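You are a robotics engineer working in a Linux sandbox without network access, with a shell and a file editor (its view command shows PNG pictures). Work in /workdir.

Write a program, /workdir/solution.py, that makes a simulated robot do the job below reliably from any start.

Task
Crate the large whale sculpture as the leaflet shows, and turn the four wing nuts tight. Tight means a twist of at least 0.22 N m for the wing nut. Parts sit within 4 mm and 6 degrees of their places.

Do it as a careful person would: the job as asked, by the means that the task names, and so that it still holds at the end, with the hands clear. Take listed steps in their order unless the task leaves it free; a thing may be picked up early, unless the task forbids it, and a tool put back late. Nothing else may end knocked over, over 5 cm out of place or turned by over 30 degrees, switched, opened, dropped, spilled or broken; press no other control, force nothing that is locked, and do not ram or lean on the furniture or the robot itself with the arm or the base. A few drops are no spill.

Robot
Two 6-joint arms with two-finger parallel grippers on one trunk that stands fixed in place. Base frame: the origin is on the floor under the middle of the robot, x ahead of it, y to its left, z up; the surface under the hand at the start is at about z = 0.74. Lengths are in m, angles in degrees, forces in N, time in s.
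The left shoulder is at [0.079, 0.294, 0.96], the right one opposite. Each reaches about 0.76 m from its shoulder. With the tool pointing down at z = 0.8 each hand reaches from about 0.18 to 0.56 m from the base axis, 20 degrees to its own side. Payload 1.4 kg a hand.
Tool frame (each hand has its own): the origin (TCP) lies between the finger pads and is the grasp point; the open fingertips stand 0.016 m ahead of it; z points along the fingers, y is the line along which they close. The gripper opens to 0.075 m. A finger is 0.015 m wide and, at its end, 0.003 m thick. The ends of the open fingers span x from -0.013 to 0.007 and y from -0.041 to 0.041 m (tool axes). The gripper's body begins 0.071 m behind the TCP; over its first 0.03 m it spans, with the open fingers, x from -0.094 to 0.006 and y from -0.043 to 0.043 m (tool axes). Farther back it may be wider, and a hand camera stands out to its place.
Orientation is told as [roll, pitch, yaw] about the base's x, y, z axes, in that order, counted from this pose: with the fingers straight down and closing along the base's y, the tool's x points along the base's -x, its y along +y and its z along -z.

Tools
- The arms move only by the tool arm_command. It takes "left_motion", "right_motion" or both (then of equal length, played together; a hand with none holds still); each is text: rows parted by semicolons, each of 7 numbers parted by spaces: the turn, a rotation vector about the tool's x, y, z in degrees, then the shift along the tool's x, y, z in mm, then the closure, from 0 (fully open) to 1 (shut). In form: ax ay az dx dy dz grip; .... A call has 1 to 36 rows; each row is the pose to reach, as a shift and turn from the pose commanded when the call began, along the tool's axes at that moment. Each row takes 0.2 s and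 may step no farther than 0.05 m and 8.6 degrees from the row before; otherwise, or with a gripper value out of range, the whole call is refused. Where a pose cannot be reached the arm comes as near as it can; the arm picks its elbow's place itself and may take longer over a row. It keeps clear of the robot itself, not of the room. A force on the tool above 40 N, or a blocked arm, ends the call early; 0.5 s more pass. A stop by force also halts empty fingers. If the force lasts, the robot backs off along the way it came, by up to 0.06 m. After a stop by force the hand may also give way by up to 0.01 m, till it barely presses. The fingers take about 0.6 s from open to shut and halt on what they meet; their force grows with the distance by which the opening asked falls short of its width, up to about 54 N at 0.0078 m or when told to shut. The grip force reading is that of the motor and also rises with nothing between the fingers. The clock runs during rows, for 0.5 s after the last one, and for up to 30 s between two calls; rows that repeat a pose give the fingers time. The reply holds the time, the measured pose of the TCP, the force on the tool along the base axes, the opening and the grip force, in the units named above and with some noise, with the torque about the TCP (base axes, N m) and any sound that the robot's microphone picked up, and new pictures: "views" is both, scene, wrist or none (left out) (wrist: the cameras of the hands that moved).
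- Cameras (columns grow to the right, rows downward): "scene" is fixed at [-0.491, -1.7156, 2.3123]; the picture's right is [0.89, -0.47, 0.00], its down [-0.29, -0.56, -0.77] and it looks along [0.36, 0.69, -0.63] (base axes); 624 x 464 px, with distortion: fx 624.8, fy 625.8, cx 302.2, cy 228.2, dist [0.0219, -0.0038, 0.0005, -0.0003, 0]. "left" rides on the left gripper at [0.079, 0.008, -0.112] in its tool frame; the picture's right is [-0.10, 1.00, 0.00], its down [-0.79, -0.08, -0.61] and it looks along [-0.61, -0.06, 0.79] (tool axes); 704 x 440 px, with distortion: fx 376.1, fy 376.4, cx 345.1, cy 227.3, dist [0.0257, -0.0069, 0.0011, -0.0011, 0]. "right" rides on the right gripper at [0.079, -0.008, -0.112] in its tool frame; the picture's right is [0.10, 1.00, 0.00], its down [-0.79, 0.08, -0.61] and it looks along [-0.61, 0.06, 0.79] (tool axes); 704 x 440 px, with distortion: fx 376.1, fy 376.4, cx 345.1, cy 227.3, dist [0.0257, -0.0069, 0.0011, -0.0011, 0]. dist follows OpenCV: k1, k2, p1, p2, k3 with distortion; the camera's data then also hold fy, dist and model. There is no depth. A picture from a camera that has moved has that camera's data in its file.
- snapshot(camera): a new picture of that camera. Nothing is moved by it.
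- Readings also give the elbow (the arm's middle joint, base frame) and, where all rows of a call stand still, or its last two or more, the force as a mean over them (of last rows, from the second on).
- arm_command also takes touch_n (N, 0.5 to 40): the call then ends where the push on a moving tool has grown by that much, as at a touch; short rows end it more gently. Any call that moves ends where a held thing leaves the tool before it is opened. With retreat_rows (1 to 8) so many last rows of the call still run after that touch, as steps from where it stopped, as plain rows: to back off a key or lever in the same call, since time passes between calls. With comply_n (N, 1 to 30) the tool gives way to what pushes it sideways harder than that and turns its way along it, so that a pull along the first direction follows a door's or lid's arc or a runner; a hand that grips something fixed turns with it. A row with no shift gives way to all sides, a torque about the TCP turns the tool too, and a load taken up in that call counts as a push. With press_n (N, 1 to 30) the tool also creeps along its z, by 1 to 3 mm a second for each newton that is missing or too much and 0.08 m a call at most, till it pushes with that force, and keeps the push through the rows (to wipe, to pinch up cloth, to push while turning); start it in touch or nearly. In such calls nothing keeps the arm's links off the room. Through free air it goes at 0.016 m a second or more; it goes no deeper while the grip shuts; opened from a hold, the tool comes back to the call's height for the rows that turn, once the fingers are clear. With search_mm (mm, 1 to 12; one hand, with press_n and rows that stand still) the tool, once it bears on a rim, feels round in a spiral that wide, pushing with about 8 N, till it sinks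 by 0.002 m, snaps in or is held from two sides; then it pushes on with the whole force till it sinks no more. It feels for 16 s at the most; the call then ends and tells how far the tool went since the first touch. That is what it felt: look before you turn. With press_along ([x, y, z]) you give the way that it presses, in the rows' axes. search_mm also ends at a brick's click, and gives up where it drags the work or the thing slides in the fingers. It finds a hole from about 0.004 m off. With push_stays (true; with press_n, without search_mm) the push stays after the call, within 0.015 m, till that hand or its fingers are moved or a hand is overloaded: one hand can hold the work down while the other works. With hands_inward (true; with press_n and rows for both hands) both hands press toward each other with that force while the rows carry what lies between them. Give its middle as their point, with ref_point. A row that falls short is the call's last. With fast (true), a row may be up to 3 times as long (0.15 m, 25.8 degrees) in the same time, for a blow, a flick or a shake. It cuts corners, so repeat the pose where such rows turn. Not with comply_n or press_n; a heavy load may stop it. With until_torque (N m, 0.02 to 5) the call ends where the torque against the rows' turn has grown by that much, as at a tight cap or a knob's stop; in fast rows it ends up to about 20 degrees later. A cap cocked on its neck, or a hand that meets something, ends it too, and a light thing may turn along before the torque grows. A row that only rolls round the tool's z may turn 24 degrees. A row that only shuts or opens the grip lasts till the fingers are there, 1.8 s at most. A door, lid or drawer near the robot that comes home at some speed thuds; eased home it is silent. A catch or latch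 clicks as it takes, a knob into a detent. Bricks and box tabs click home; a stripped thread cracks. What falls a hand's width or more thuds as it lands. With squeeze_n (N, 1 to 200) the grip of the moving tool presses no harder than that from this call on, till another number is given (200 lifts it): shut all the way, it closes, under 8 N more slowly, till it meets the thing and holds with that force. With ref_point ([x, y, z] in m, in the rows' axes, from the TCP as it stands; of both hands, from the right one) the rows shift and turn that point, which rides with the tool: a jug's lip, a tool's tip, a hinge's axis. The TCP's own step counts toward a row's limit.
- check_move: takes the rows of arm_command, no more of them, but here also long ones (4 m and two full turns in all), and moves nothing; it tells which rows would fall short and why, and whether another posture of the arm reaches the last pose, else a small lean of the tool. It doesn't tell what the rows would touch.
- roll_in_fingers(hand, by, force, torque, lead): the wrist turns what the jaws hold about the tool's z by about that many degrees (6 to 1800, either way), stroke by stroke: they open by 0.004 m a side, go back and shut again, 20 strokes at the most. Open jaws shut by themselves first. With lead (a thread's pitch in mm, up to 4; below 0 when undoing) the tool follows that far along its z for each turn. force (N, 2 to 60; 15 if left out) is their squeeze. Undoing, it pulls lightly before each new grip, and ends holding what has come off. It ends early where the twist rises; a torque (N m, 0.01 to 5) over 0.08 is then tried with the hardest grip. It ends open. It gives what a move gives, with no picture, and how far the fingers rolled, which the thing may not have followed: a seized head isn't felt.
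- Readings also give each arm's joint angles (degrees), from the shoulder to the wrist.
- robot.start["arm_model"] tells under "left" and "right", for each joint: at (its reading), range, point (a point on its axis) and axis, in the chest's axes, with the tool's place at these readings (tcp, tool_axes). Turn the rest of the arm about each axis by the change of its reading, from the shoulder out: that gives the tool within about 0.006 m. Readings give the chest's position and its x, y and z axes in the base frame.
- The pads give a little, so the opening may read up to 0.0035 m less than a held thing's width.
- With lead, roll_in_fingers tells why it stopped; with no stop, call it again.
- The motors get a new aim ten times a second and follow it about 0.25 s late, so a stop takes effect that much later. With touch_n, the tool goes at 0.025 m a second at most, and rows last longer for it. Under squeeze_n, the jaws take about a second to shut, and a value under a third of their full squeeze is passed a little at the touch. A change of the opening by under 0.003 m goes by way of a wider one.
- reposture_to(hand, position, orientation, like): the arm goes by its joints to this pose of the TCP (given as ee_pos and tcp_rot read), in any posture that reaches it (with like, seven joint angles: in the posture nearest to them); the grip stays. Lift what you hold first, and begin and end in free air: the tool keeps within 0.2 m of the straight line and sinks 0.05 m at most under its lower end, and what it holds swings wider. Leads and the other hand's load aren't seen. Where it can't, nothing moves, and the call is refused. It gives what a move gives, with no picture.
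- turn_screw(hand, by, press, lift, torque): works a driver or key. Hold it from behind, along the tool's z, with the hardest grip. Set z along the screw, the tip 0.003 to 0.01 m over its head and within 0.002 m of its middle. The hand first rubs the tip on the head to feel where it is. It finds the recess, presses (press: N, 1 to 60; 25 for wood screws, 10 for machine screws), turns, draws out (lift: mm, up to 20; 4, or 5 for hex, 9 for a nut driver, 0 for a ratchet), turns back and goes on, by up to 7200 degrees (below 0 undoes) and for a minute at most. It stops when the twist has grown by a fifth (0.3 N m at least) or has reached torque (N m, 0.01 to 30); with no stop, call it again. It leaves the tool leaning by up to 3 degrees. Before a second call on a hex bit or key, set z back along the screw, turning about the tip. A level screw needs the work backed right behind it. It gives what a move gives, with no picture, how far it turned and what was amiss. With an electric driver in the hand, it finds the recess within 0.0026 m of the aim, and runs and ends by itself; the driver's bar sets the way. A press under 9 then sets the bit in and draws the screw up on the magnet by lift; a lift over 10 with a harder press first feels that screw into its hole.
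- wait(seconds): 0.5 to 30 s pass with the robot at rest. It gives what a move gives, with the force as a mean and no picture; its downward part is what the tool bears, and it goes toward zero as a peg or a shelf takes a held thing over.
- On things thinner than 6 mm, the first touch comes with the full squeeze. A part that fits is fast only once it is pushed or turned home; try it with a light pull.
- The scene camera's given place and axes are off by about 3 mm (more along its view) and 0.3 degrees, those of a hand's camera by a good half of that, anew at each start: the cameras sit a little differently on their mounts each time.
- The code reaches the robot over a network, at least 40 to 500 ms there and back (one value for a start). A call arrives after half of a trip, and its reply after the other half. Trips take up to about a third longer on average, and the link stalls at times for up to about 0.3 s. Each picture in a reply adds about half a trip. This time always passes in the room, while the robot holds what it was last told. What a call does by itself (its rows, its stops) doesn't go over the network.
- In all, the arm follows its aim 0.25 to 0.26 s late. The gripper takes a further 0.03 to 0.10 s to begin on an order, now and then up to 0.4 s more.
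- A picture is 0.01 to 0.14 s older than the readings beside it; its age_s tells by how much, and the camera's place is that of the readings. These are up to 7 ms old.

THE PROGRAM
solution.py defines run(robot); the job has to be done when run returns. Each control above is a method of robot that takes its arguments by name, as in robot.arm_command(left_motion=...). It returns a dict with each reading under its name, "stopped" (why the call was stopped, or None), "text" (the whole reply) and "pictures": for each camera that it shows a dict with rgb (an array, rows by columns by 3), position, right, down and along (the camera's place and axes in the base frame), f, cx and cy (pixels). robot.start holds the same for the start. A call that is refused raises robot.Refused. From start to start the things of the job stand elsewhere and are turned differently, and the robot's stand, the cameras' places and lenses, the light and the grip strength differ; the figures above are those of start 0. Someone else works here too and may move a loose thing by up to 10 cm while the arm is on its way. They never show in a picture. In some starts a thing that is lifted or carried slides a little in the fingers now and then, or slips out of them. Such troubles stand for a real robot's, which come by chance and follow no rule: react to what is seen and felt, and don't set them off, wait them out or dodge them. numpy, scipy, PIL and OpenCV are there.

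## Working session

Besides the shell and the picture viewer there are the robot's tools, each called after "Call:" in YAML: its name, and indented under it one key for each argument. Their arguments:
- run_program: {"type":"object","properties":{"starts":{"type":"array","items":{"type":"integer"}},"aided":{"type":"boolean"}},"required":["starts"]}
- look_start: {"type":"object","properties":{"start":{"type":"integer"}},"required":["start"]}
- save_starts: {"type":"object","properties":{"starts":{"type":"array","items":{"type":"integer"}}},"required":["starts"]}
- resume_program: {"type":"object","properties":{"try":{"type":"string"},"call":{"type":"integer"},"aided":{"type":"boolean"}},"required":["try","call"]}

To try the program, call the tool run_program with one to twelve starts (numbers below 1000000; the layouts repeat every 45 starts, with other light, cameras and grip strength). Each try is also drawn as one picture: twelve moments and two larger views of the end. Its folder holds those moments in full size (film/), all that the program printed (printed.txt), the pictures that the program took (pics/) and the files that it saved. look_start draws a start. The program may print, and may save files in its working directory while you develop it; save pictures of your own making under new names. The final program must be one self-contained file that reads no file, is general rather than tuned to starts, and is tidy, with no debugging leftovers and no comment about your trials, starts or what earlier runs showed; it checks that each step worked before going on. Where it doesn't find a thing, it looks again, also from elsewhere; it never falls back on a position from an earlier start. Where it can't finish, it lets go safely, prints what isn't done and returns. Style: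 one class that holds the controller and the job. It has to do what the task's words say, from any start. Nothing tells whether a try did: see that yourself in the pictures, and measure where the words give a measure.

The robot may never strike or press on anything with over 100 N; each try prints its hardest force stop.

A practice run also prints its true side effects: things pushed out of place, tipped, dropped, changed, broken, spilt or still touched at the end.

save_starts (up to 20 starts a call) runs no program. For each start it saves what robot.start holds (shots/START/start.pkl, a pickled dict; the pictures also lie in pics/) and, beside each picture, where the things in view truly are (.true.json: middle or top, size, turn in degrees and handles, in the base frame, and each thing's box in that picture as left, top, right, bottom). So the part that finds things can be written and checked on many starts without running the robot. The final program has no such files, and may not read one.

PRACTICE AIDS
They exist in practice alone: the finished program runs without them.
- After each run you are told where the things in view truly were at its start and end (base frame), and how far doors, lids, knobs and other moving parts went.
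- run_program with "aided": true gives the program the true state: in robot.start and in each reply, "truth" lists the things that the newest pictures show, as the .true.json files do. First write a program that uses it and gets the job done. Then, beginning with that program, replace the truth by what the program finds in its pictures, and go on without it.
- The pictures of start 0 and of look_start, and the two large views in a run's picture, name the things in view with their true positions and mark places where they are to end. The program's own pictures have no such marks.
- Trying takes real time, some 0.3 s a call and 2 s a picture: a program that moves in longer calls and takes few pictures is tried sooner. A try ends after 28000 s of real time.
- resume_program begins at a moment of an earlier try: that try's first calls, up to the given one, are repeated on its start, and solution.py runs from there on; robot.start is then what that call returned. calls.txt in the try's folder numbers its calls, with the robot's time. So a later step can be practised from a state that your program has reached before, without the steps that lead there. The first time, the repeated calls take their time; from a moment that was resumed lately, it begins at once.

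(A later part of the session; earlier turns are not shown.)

View /workdir/tmp/a.png

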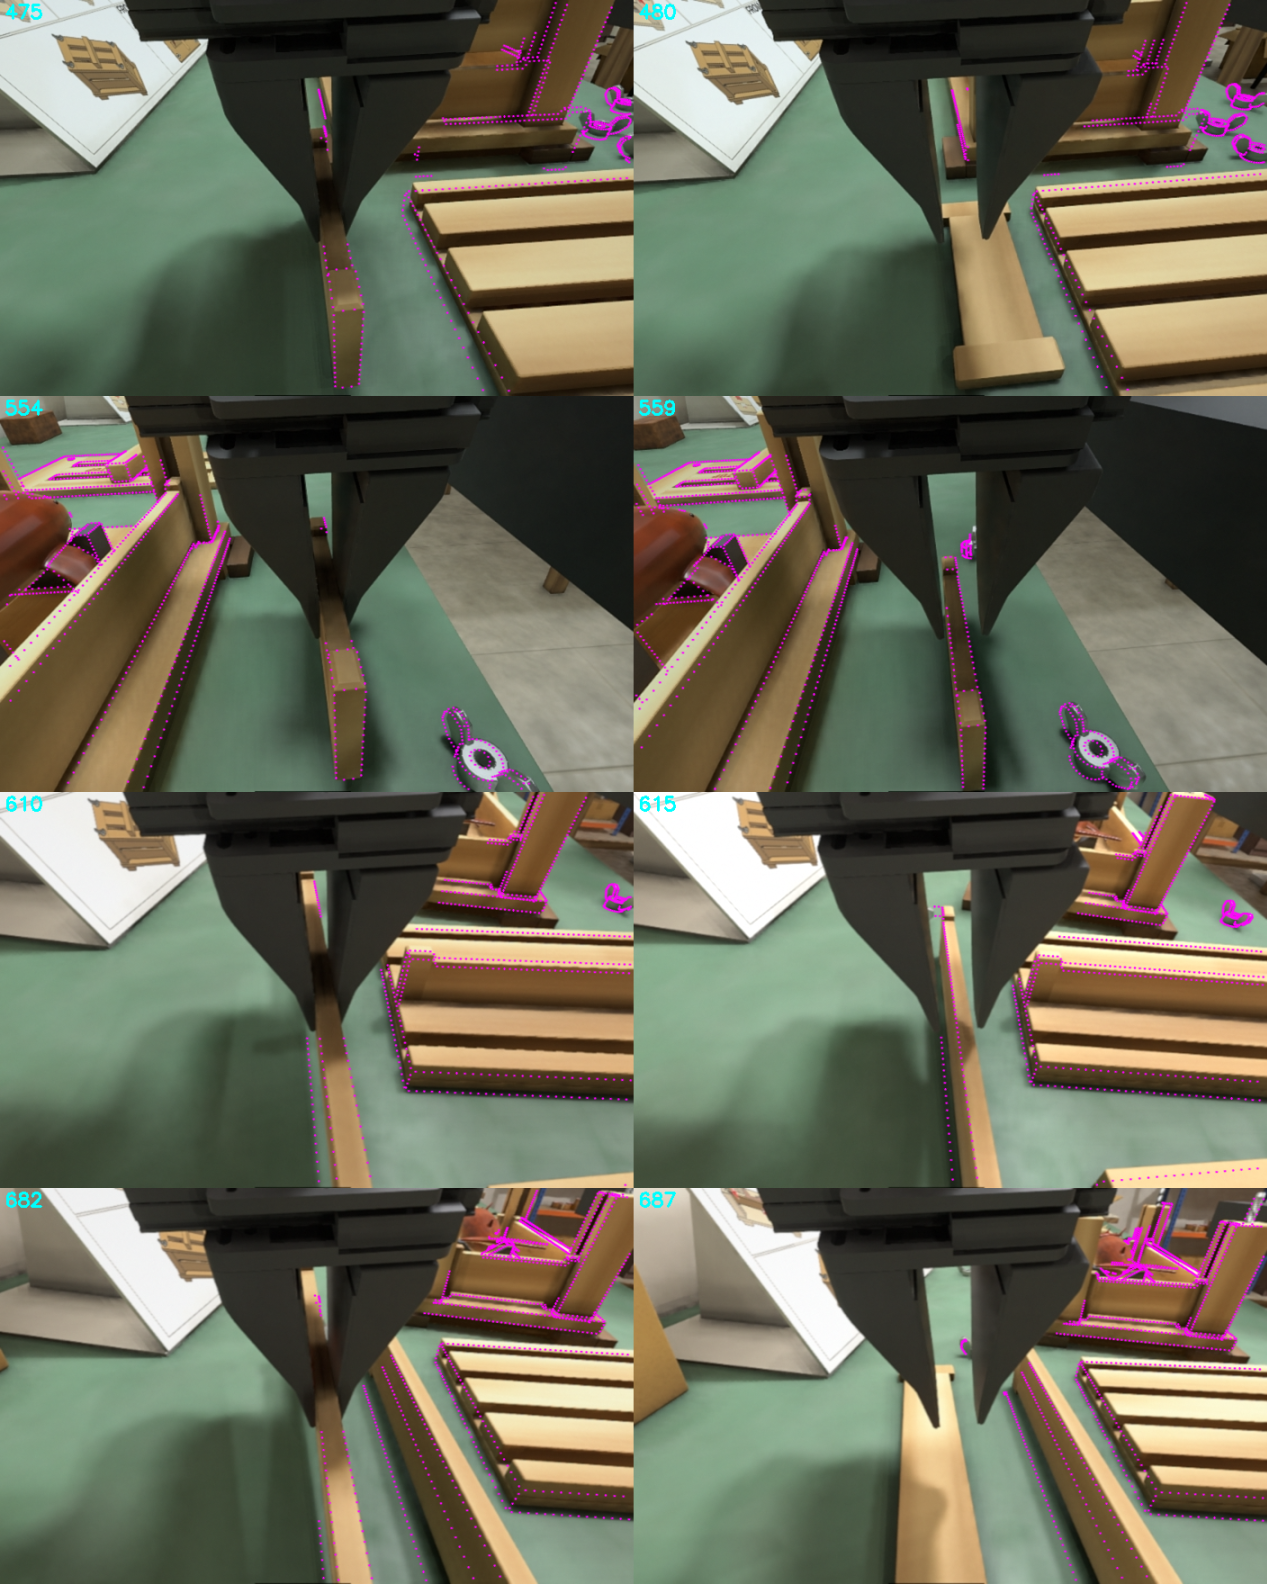

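```bash
cd /workdir; wc -l src/*.py; cat src/a_head.py src/b_geom.py src/c_shape.py src/d_parts.py
```

```text
    19 src/a_head.py
   104 src/b_geom.py
   149 src/c_shape.py
   197 src/d_parts.py
   167 src/e_view.py
   166 src/f_arm.py
   699 src/g_job.py
   186 src/h_plan.py
   299 src/i_carry.py
   112 src/j_nuts.py
    83 src/k_run.py
  2181 total
"""Crates the large whale sculpture: cradles, whale, posts, two rounds of slats, lid and four wing nuts.

All poses are 4 x 4 matrices in the crate's frame, whose origin is the middle of the base's top face. The arms' readings
are some degrees off, so one Kalman filter estimates their errors together with the poses of the things, from the edges
of each thing's model fitted to the hand cameras' pictures.
"""
from types import SimpleNamespace as Record

import cv2
import numpy as np
from scipy.optimize import linear_sum_assignment
from scipy.spatial import ConvexHull
from scipy.spatial.distance import cdist
from scipy.spatial.transform import Rotation

MM = 0.001
DEG = np.pi / 180
EX, EY, EZ = np.eye(3)
CUBE = np.array([(x, y, z) for x in (-1, 1) for y in (-1, 1) for z in (-1, 1)])


# ---------------------------------------------------------------- rigid poses

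def among(item, items):
    return any(item is other for other in items)


def unit(v):
    v = np.asarray(v, float)
    return v / np.maximum(np.linalg.norm(v, axis=-1, keepdims=True), 1e-12)


def norm(v):
    return np.linalg.norm(v, axis=-1)


def wrap(angle, period=2 * np.pi):
    return (angle + period / 2) % period - period / 2


def turn(vector):
    vector = np.asarray(vector, float)
    return cv2.Rodrigues(vector)[0] if vector.ndim == 1 else Rotation.from_rotvec(vector).as_matrix()


def rotvec(R):
    return Rotation.from_matrix(R).as_rotvec()


def pose(p=(0, 0, 0), R=np.eye(3)):
    p = np.asarray(p, float)
    T = np.zeros(np.broadcast_shapes(p.shape[:-1], R.shape[:-2]) + (4, 4))
    T[..., :3, :3], T[..., :3, 3], T[..., 3, 3] = R, p, 1
    return T


def flat(x, y, z, yaw=0.0):
    """An upright pose from millimetres and degrees."""
    return pose(np.array([x, y, z]) * MM, turn(EZ * yaw * DEG))


def inv(T):
    R = np.swapaxes(T[..., :3, :3], -1, -2)
    return pose(-(R @ T[..., :3, 3:])[..., 0], R)


def apply(T, points):
    points = np.asarray(points, float)
    if points.ndim == 1:
        return T[..., :3, :3] @ points + T[..., :3, 3]
    return points @ np.swapaxes(T[..., :3, :3], -1, -2) + T[..., None, :3, 3]


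def shifted(T, d):
    return pose(T[..., :3, 3] + d, T[..., :3, :3])


def swung(T, vector, point):
    """T turned by a rotation vector about a point."""
    return pose(point, turn(vector)) @ shifted(T, -np.asarray(point))


def nudge(T, d):
    """T moved by d = (shift, rotation vector) in its own axes."""
    return T @ pose(d[..., :3], turn(d[..., 3:]))


def offset(A, B):
    """The d for which nudge(A, d) is B."""
    D = inv(A) @ B
    return np.concatenate([D[..., :3, 3], rotvec(D[..., :3, :3])], -1)


def adjoint(T):
    """Takes a small nudge in the axes of T to the same motion in the axes that T is given in."""
    A = np.zeros((6, 6))
    A[:3, :3] = A[3:, 3:] = T[:3, :3]
    A[:3, 3:] = np.cross(T[:3, 3], T[:3, :3].T).T
    return A


def yaw_of(T):
    return np.arctan2(T[..., 1, 0], T[..., 0, 0])


def spread(shift_mm, turn_deg, axes=np.eye(3)):
    """Covariance of a nudge from its standard deviations along the columns of axes."""
    A = np.kron(np.eye(2), axes) * np.r_[np.ones(3) * shift_mm * MM, np.ones(3) * turn_deg * DEG]
    return A @ A.T


def grid(area, pitch, level):
    """Points on a level that fill the area between two corners."""
    return np.stack(np.meshgrid(*[np.arange(a, b, pitch) for a, b in np.transpose(area)], [level]), -1).reshape(-1, 3)


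def varied(poses, costs, count):
    """The indices of the cheapest poses that differ well from one another."""
    costs, chosen = costs.copy(), []
    while len(chosen) < count and np.isfinite(costs.min()):
        chosen.append(costs.argmin())
        costs[norm(offset(poses[chosen[-1]], poses) / np.repeat([0.02, 14 * DEG], 3)) < 1] = np.inf
    return chosen


# ---------------------------------------------------------------- shapes: edges to see and convex solids to avoid

def rectangle(w, h, x=0.0, y=0.0):
    return np.array([(-w, -h), (w, -h), (w, h), (-w, h)]) / 2 + (x, y)


def circle(radius, x=0.0, y=0.0, n=12):
    a = np.arange(n) * 2 * np.pi / n
    return np.c_[np.cos(a), np.sin(a)] * radius * (1 + 0.66 * (1 / np.cos(np.pi / n) - 1)) + (x, y)


def edge(a, b, n1, n2):
    """A straight edge, in millimetres, between faces with the normals n1 and n2."""
    return [("edge", np.array([a, b, unit(n1), unit(n2)], float))]


def rim(outline, z, up=1, hollow=False):
    """The edges round a level face, or round a hole in it; the outline runs anticlockwise."""
    return [piece for a, b in zip(outline, np.roll(outline, -1, 0))
            for piece in edge((*a, z), (*b, z), EZ * up, EZ * up if hollow else (b[1] - a[1], a[0] - b[0], 0))]


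def prism(outline, z0, z1, bevel=0.0):
    outline = np.asarray(outline, float)
    along = unit(np.roll(outline, -1, 0) - outline)
    sides = np.c_[along[:, 1], -along[:, 0], np.zeros(len(along))]
    pieces = rim(outline, z0 + bevel, -1) + rim(outline, z1 - bevel)
    for k, p in enumerate(outline):
        if np.cross(sides[k - 1], sides[k])[2] > 0.55:
            pieces += edge((*p, z0 + 1), (*p, z1 - 1), sides[k - 1], sides[k])
    return pieces


def pocket(outline, depth):
    floor = []
    for a, b in zip(outline, np.roll(outline, -1, 0)):
        wall = unit([a[1] - b[1], b[0] - a[0], 0]) - 0.45 * EZ
        floor += edge((*a, -depth), (*b, -depth), wall, wall)
    return rim(outline, 0, hollow=True) + floor


def tube(*stations):
    """A round body through stations (x, y, z, radius); its outline depends on the view."""
    return [("tube", np.array([a, b], float)) for a, b in zip(stations, stations[1:])]


def solid(corners):
    return [("solid", np.array(corners, float))]


def block(outline, z0, z1):
    return solid([(*p, z) for p in outline for z in (z0, z1)])


def moved(pieces, T):
    result = []
    for kind, data in pieces:
        data, places = data.copy(), 2 if kind == "edge" else len(data)
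        data[:, :3] = data[:, :3] @ T[:3, :3].T
        data[:places, :3] += T[:3, 3] / MM
        result.append((kind, data))
    return result


def stood_up(pieces):
    """Pieces drawn in the xy plane, turned into the xz plane."""
    return moved(pieces, pose(R=turn(EX * np.pi / 2)))


def make_shape(pieces, pitch, wide=1.0):
    """Samples the pieces every pitch millimetres into arrays in metres; its tubes are so much wider along y."""
    edges, tubes, planes, corners = [np.zeros((0, 12))], [np.zeros((0, 9))], [], []
    for kind, data in pieces:
        if kind == "solid":
            planes.append(np.unique(ConvexHull(data * MM).equations.round(6), axis=0))
            corners.append(data * MM)
            continue
        step = data[1] - data[0]
        n = max(1, round(norm(step) / pitch))
        line = (data[0] + np.outer((np.arange(n) + 0.5) / n, step)) * MM
        if kind == "edge":
            edges.append(np.c_[line, np.tile(np.r_[unit(step), data[2], data[3]], (n, 1))])
        else:
            tubes += [np.c_[line, np.tile(np.r_[unit(step[:3]), step[3] / norm(step[:3]), side], (n, 1))]
                      for side in (1, -1)]
    most = max(len(p) for p in planes)
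    low, high = np.vstack(corners).min(0), np.vstack(corners).max(0)
    shape = Record(edges=np.vstack(edges), tubes=np.vstack(tubes), corners=corners, middle=(low + high) / 2,
                   half=(high - low) / 2, pitch=pitch, stretch=np.array([1, wide, 1]),
                   planes=np.array([p[np.arange(most) % len(p)] for p in planes]))
    trial = np.random.default_rng(0).uniform(low, high, (1500, 3))
    shape.core = trial[distance(shape, trial) < -1.2 * MM][:24]
    return shape


def outline(shape, eye, every=1):
    """Points and tangents of the shape's edges, and which of them face each eye; all in the shape's frame."""
    E, U, eye = shape.edges[::every], shape.tubes[::every | 1], eye[..., None, :]
    ray = unit(eye - E[:, :3])
    facing = np.maximum((ray * E[:, 6:9]).sum(-1), (ray * E[:, 9:12]).sum(-1)) > 0.08
    points, tangents = np.broadcast_to(E[:, :3], ray.shape), np.broadcast_to(E[:, 3:6], ray.shape)
    if not len(U):
        return points, tangents, facing
    ray = unit(eye / shape.stretch - U[:, :3])
    across = U[:, 4:7] - ray * (ray * U[:, 4:7]).sum(-1, keepdims=True)
    lean = np.clip(U[:, 7] / np.maximum(norm(across), 0.02), -1, 1)[..., None]
    normal = U[:, 8:] * np.sqrt(1 - lean ** 2) * np.cross(ray, unit(across)) - lean * unit(across)
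    return (np.concatenate([points, (U[:, :3] + U[:, 3:4] * normal) * shape.stretch], -2),
            np.concatenate([tangents, np.cross(ray, normal) * shape.stretch], -2),
            np.concatenate([facing, np.abs(lean[..., 0]) < 1], -1))


def distance(shape, points):
    """A lower bound of each point's distance from the shape, below zero inside it."""
    planes = shape.planes.reshape(-1, 4).astype(np.float32)
    heights = planes[:, :3] @ points.reshape(-1, 3).T.astype(np.float32) + planes[:, 3:]
    return heights.reshape(*shape.planes.shape[:2], -1).max(1).min(0).reshape(points.shape[:-1])


def gaps_to(scenery, middles, radii, most):
    """The gap, up to most, between each ball and the nearest of some [(shape, pose)]."""
    points, radii = np.ascontiguousarray(middles.reshape(-1, 3).T), np.broadcast_to(radii, middles.shape[:-1]).ravel()
    gaps, low, high = np.full(len(radii), most), (points - radii).min(1), (points + radii).max(1)
    for shape, T in scenery:
        middle, half = apply(T, shape.middle), np.abs(T[:3, :3]) @ shape.half + most
        if (middle + half > low).all() and (middle - half < high).all():
            local = T[:3, :3].T @ (points - middle[:, None])
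            near = np.flatnonzero((np.abs(local) - shape.half[:, None]).max(0) - radii < gaps)
            if len(near):
                gaps[near] = np.minimum(gaps[near], distance(shape, local[:, near].T + shape.middle) - radii[near])
    return gaps.reshape(middles.shape[:-1])


def hidden(shape, eye, points):
    """Which points lie behind the shape; all in the shape's frame."""
    length = norm(points - eye)
    rays = (points - eye) / length[:, None]
    depth, radius = rays @ (shape.middle - eye), norm(shape.half)
    near = np.flatnonzero((np.sum((shape.middle - eye) ** 2) - depth ** 2 < radius ** 2) & (depth - radius < length))
    result = np.zeros(len(points), bool)
    if len(near):
        slope = np.tensordot(rays[near], shape.planes[..., :3], (1, 2)) + 1e-12
        t = -(shape.planes[..., :3] @ eye + shape.planes[..., 3] + 0.4 * MM) / slope
        enter = np.maximum(np.where(slope < 0, t, -np.inf).max(2), 0)
        leave = np.minimum(np.where(slope > 0, t, np.inf).min(2), length[near, None])
        result[near] = (enter < leave).any(1)
    return result


# ---------------------------------------------------------------- the kit (millimetres)

TABLE = -25.7
RODS = [(x, y) for x in (63, -63) for y in (118, -118)]
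ROD_TOP = 111.5
SLOTS = (22.0, -64.0)
SUNK = -4.8                 # the floor of the slots and sockets
POST_TOP = SUNK + 95
LID_TOP = POST_TOP + 9.5
RACK_FLOOR = 6.0
NUT_TRAVEL = (106.9, 100.7)  # the height of a nut's foot where the thread starts, and on the lid
PITCH = 1.0


def base_shape():
    plate = rectangle(168, 278)
    pieces = prism(plate, -11, 0) + block(plate, TABLE, SUNK - 1) + block(rectangle(206, 290), TABLE, -14)
    for x, y in RODS:
        pieces += pocket(rectangle(29.2, 29.2, x, y), -SUNK) + block(circle(2.7, x, y, 6), SUNK, ROD_TOP)
        pieces += tube((x, y, 0, 2.8), (x, y, 85, 2.8)) + tube((x, y, 88, 2.95), (x, y, 109, 2.95))
        pieces += rim(circle(2.2, x, y, 6), ROD_TOP, hollow=True)
    for y in SLOTS:
        pieces += pocket(rectangle(59, 17.2, 0, y), -SUNK)
    return make_shape(pieces, 3.5)


def post_shape():
    """Its grooves face +x and +y."""
    a, g, d = 14, 4.5, 7.5
    section = [(-a, -a), (a, -a), (a, -g), (d, -g), (d, g), (a, g), (a, a), (g, a), (g, d), (-g, d), (-g, a), (-a, a)]
    pieces = prism(section, 0, 95, 1.0) + rim(circle(3.5), 95, 1, True) + rim(circle(3.5), 0, -1, True)
    for x0, y0, x1, y1 in ((-a, -a, d, d), (0, -a, a, -g), (-a, 0, -g, a), (g, g, a, a)):
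        pieces += block([(x0, y0), (x1, y0), (x1, y1), (x0, y1)], 0.5, 94.5)
    return make_shape(pieces, 2.5)


def cradle_shape():
    pieces = prism([(-28.7, 0.3), (28.7, 0.3), (28.7, 35.3), (22.6, 35.3), (0, 17.6), (-22.6, 35.3), (-28.7, 35.3)], -7.8, 7.8)
    for s in (1, -1):
        pieces += block([(-s, 0), (29 * s, 0), (29 * s, 35.5), (22.6 * s, 35.5), (-s, 17)], -8, 8)
    return make_shape(stood_up(pieces), 2.0)


def slat_pieces(length):
    a, e = length / 2, length / 2 - 13.8
    half = [(e, 4.5), (e, 0.3), (a, 0.3), (a, 43.7), (e, 43.7), (e, 39.5)]
    pieces = prism(half + [(-x, z) for x, z in half[::-1]], -4, 4) + block(rectangle(length, 35, 0, 22), -4, 4)
    for s in (1, -1):
        pieces += block(rectangle(a - e, 44, s * (a + e) / 2, 22), -4, 4)
    return stood_up(pieces)


def rack_places():
    return [flat(0, 34 * (k - 1.5), RACK_FLOOR) for k in range(4)]


def rack_shape(length, filled):
    pieces = prism(rectangle(length, 136), 0, 16.5) + block(rectangle(length, 136), 0, 16.2)
    for place in rack_places() if filled else ():
        pieces += moved(slat_pieces(length), place)
    return make_shape(pieces, 4.0)


def lid_shape():
    top, bar = LID_TOP - POST_TOP, rectangle(21.2, 130)
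    pieces = prism(rectangle(272, 162), 0, top) + prism(bar, top, 30.5) + block(bar, top, 31)
    pieces += block(rectangle(272, 40), 0, top)
    for s in (1, -1):
        pieces += rim(rectangle(192, 21, 0, 30.5 * s), top, hollow=True)
        pieces += block(rectangle(272, 40, 0, 61 * s), 0, top) + block(rectangle(40, 162, 116 * s), 0, top)
        for r in (1, -1):
            pieces += rim(circle(3.85, 118 * s, 63 * r, 8), top, hollow=True)
    return make_shape(pieces, 4.0)


def nut_shape():
    wing = np.array([(7.6, 2.5), (13.2, 4.8), (17.8, 11), (17.5, 16.3), (14.6, 18.3), (9.3, 16.1), (6.5, 9)])
    pieces = tube((0, 0, 0.5, 7.9), (0, 0, 8.3, 7.8)) + block(circle(7.7, n=10), 0, 8.8) + rim(circle(3.4), 8.8, hollow=True)
    pieces += rim(circle(7.7, n=16), 8.8) + rim(circle(7.8, n=16), 0, -1) + rim(circle(3.4), 0, -1, True)
    for yaw in (0, 180):
        pieces += moved(stood_up(prism(wing, -1.7, 1.7) + block(wing, -1.8, 1.8)), flat(0, 0, 0, yaw))
    return make_shape(pieces, 1.5)


def whale_shape():
    """Its head points along +x."""
    wide = 1.11
    body = [(-54, 28.8, 3.5), (-44, 24.6, 5.5), (-32, 21.2, 8.5), (-18, 20, 12.2), (0, 20.6, 16.8), (20, 20.1, 19.7),
            (40, 20.2, 19.9), (54, 19, 18.9), (66, 17.7, 14.4), (74, 17.6, 10), (79, 18, 5.8)]
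    fins = [[(50.7, 23, 12.1), (43.9, 35.6, 8.2), (33.6, 42.8, 6), (9.2, 51.2, 2.3), (20.2, 36.2, 4.2), (30.5, 22, 12.7)],
            [(-51.8, 5, 28.1), (-62.5, 22.2, 30.3), (-80.6, 38, 33.2), (-76.3, 18.8, 31.7), (-70.5, 0, 31.6)]]
    pieces = tube(*[(x, 0, z, r) for x, z, r in body])
    rings = [[(x, y * wide, z + up) for y, up in circle(0.95 * r, n=10)] for x, z, r in [*body[::2], (83, 18, 2)]]
    for a, b in zip(rings, rings[1:]):
        pieces += solid(a + b)
    for fin in fins:
        for s in (1, -1):
            points = np.array(fin, float) * (1, s, 1)
            pieces += [piece for a, b in zip(points, points[1:]) for piece in edge(a, b, EZ, -EZ)]
            pieces += solid(np.vstack([points + 0.3 * EZ, points - 0.3 * EZ]))
    return make_shape(pieces, 3.0, wide)


def hold(point, axis, width, cost, depth=5.0):
    """A way to pinch a part: the point lies between the pads, depth ahead of the TCP, and the fingers close along axis."""
    return Record(point=np.array(point, float), axis=unit(axis), width=width, cost=cost, pad=np.array([depth / 4 - 4, 0, depth]))


def make_part(name, shape, colour, holds=(), twins=(), lying=(), period=180, guises=(0,), skews=(), weight=0.0):
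    """twins: axes of half turns that leave it the same; lying: turns that bring it to its other ways of resting;
    guises: yaws at which it looks much the same; skews: turns that the closing fingers may give it."""
    corners = np.vstack(shape.corners)
    rests = [pose()] + [pose(-np.r_[(R @ shape.middle)[:2], (corners @ R.T)[:, 2].min()], R)
                        for R in (turn(np.array(v) * DEG) for v in lying)]
    grasps = []
    for h in holds:
        middles, radii = spread_hand(hand_balls(0), (h.width + 3) * MM)
        for y in (h.axis, -h.axis):
            z = turn(np.outer(np.arange(0, 360, 6) * DEG, y)) @ unit(np.cross(y, np.cross(y, EZ)))
            R = np.stack([np.cross(y, z), np.broadcast_to(y, z.shape), z], -1)
            G = pose((h.point - R @ h.pad) * MM, R)
            grasps += [(T, h.point * MM, h.width * MM, h.cost) for T in G[(distance(shape, apply(G, middles)) > radii).all(1)]]
    grasps, pinches, widths, costs = map(np.array, zip(*grasps)) if grasps else [()] * 4
    return Record(name=name, shape=shape, colour=colour, rests=rests, period=period * DEG, weight=weight,
                  twins=[pose()] + [swung(pose(), unit(axis) * np.pi, shape.middle) for axis in twins],
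                  guises=[flat(0, 0, 0, yaw) for yaw in guises], grasps=grasps, pinches=pinches, widths=widths, costs=costs,
                  skews=[np.zeros(3)] + [np.array(skew) * sign * DEG for skew in skews for sign in (1, -1)])


def make_kit():
    kit = Record(base=make_part("base", base_shape(), "wood"))
    kit.cradle = make_part(
        "cradle", cradle_shape(), "grey", twins=[EZ], lying=[(90, 0, 0), (0, 90, 0), (180, 0, 0)],
        skews=[EZ * 12, EZ * 24, EZ * 36],
        holds=[hold((0, 0, 14), EY, 16, 0), hold((0, 0, 24), EX, 58, 0.5), hold((0, 0, 29), EX, 58, 2, 11),
               *[hold((x, 0, 22), EY, 16, 0.4) for x in (17, -17)], *[hold((x, 0, 28), EY, 16, 2, 11) for x in (24, -24)]])
    kit.whale = make_part(
        "whale", whale_shape(), "red", period=360, weight=1.0, skews=[EZ * 12, EZ * 24],
        holds=[hold((x, 0, 23), turn(EX * roll) @ EY, 44, abs(x - 24) / 20 + 4 * abs(roll))
               for x in (14, 24, 34) for roll in (0, 0.2, -0.2, 0.4, -0.4)])
    kit.post = make_part(
        "post", post_shape(), "wood", period=360, guises=(0, 90, 180, 270), twins=[(1, 1, 0)], lying=[(90, 0, 0)], weight=0.4,
        skews=[EZ * 12, EZ * 24],
        holds=[hold((0, 0, z), axis, 28, abs(z - 47.5) / 80) for z in (12, 30, 47.5, 65, 83) for axis in (EX, EY)])
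    kit.racks = {}
    for name, length, along in (("long", 220, (0, 25, -25, 50, -50)), ("short", 110, (0, 12, -12, 24, -24))):
        setattr(kit, name, make_part(
            name + " slat", make_shape(slat_pieces(length), 3.0), "wood", twins=[EZ, EX, EY], lying=[(90, 0, 0)],
            weight=length / 500, holds=[hold((x, 0, z), EY, 8, (x / 35) ** 2) for x in along for z in (30, 14)]))
        kit.racks[name] = [make_part(name + " rack", rack_shape(length, filled), "wood") for filled in (True, False)]
    kit.lid = make_part(
        "lid", lid_shape(), "wood", twins=[EZ], weight=2.0, skews=[EY * 6, EY * 12],
        holds=[hold((0, y, 23), EX, 21, abs(y) / 10) for y in (0, 12, -12)])
    kit.nut = make_part(
        "nut", nut_shape(), "grey", twins=[EZ], skews=[EZ * 15, EZ * 30],
        holds=[hold((0, 0, 6), EY, 16, 0, 11.5), hold((0, 0, 13), EX, 35.6, 1, 9)])
    return kit


def make_steps(kit):
    """The leaflet's steps, each a list of seats. rise: how far above its seat a part meets the crate;
    drops: from how far above it the part may be left to slide home."""
    def seat(part, x, y, z, yaw, mouth, drops=(0,)):
        return Record(part=part, T=flat(x, y, z, yaw), rise=(mouth - z) * MM, drops=np.array(drops) * MM, thing=None, done=False,
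                      slant=(8 if part is kit.whale else 5) * DEG)

    def slats(z):
        drops = (0, 10, 20, 30) if z else (0, 15, 30, 45, 60, 72)
        return ([seat(kit.long, x, 0, z, 90, POST_TOP, drops) for x in (63, -63)]
                + [seat(kit.short, 0, y, z, 0, POST_TOP, drops) for y in (118, -118)])

    return {"cradles": [seat(kit.cradle, 0, y, SUNK, 0, 0) for y in SLOTS],
            "whale": [seat(kit.whale, 0, 0, 15, -90, 32)],
            "posts": [seat(kit.post, x, y, SUNK, yaw, ROD_TOP) for (x, y), yaw in zip(RODS, (180, 90, 270, 0))],
            "lower slats": slats(0), "upper slats": slats(44),
            "lid": [seat(kit.lid, 0, 0, POST_TOP, 90, ROD_TOP)],
            "wing nuts": [seat(kit.nut, x, y, NUT_TRAVEL[0], 0, ROD_TOP) for x, y in RODS]}


def stand_shape():
    """The robot's own platform, the arms' feet and the mast, in the robot's frame."""
    pieces = block(rectangle(300, 846, 13), 785, 878) + block(circle(60, -60, n=6), 878, 1600)
    for y in (300, -300):
        pieces += block(circle(70, 55, y, 8), 878, 1020)
    return make_shape(pieces, 10.0)


def room_shape():
    """What stands round the work: the wall on the left and the leaflet with the box beside it."""
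    leaflet = solid([(x, y, z) for y in (-260, 270) for x, z in ((252, TABLE), (397, 235), (480, TABLE))])
    return make_shape(leaflet + block(rectangle(1500, 100, 0, 650), -300, 900)
                      + block(rectangle(200, 340, 420, 430), TABLE, 90), 10.0)


PLATE_POINTS = np.array([(x, y, 0) for x in (-70, -25, 25, 70) for y in (-125, -80, -25, 45, 90, 125)]) * MM
```

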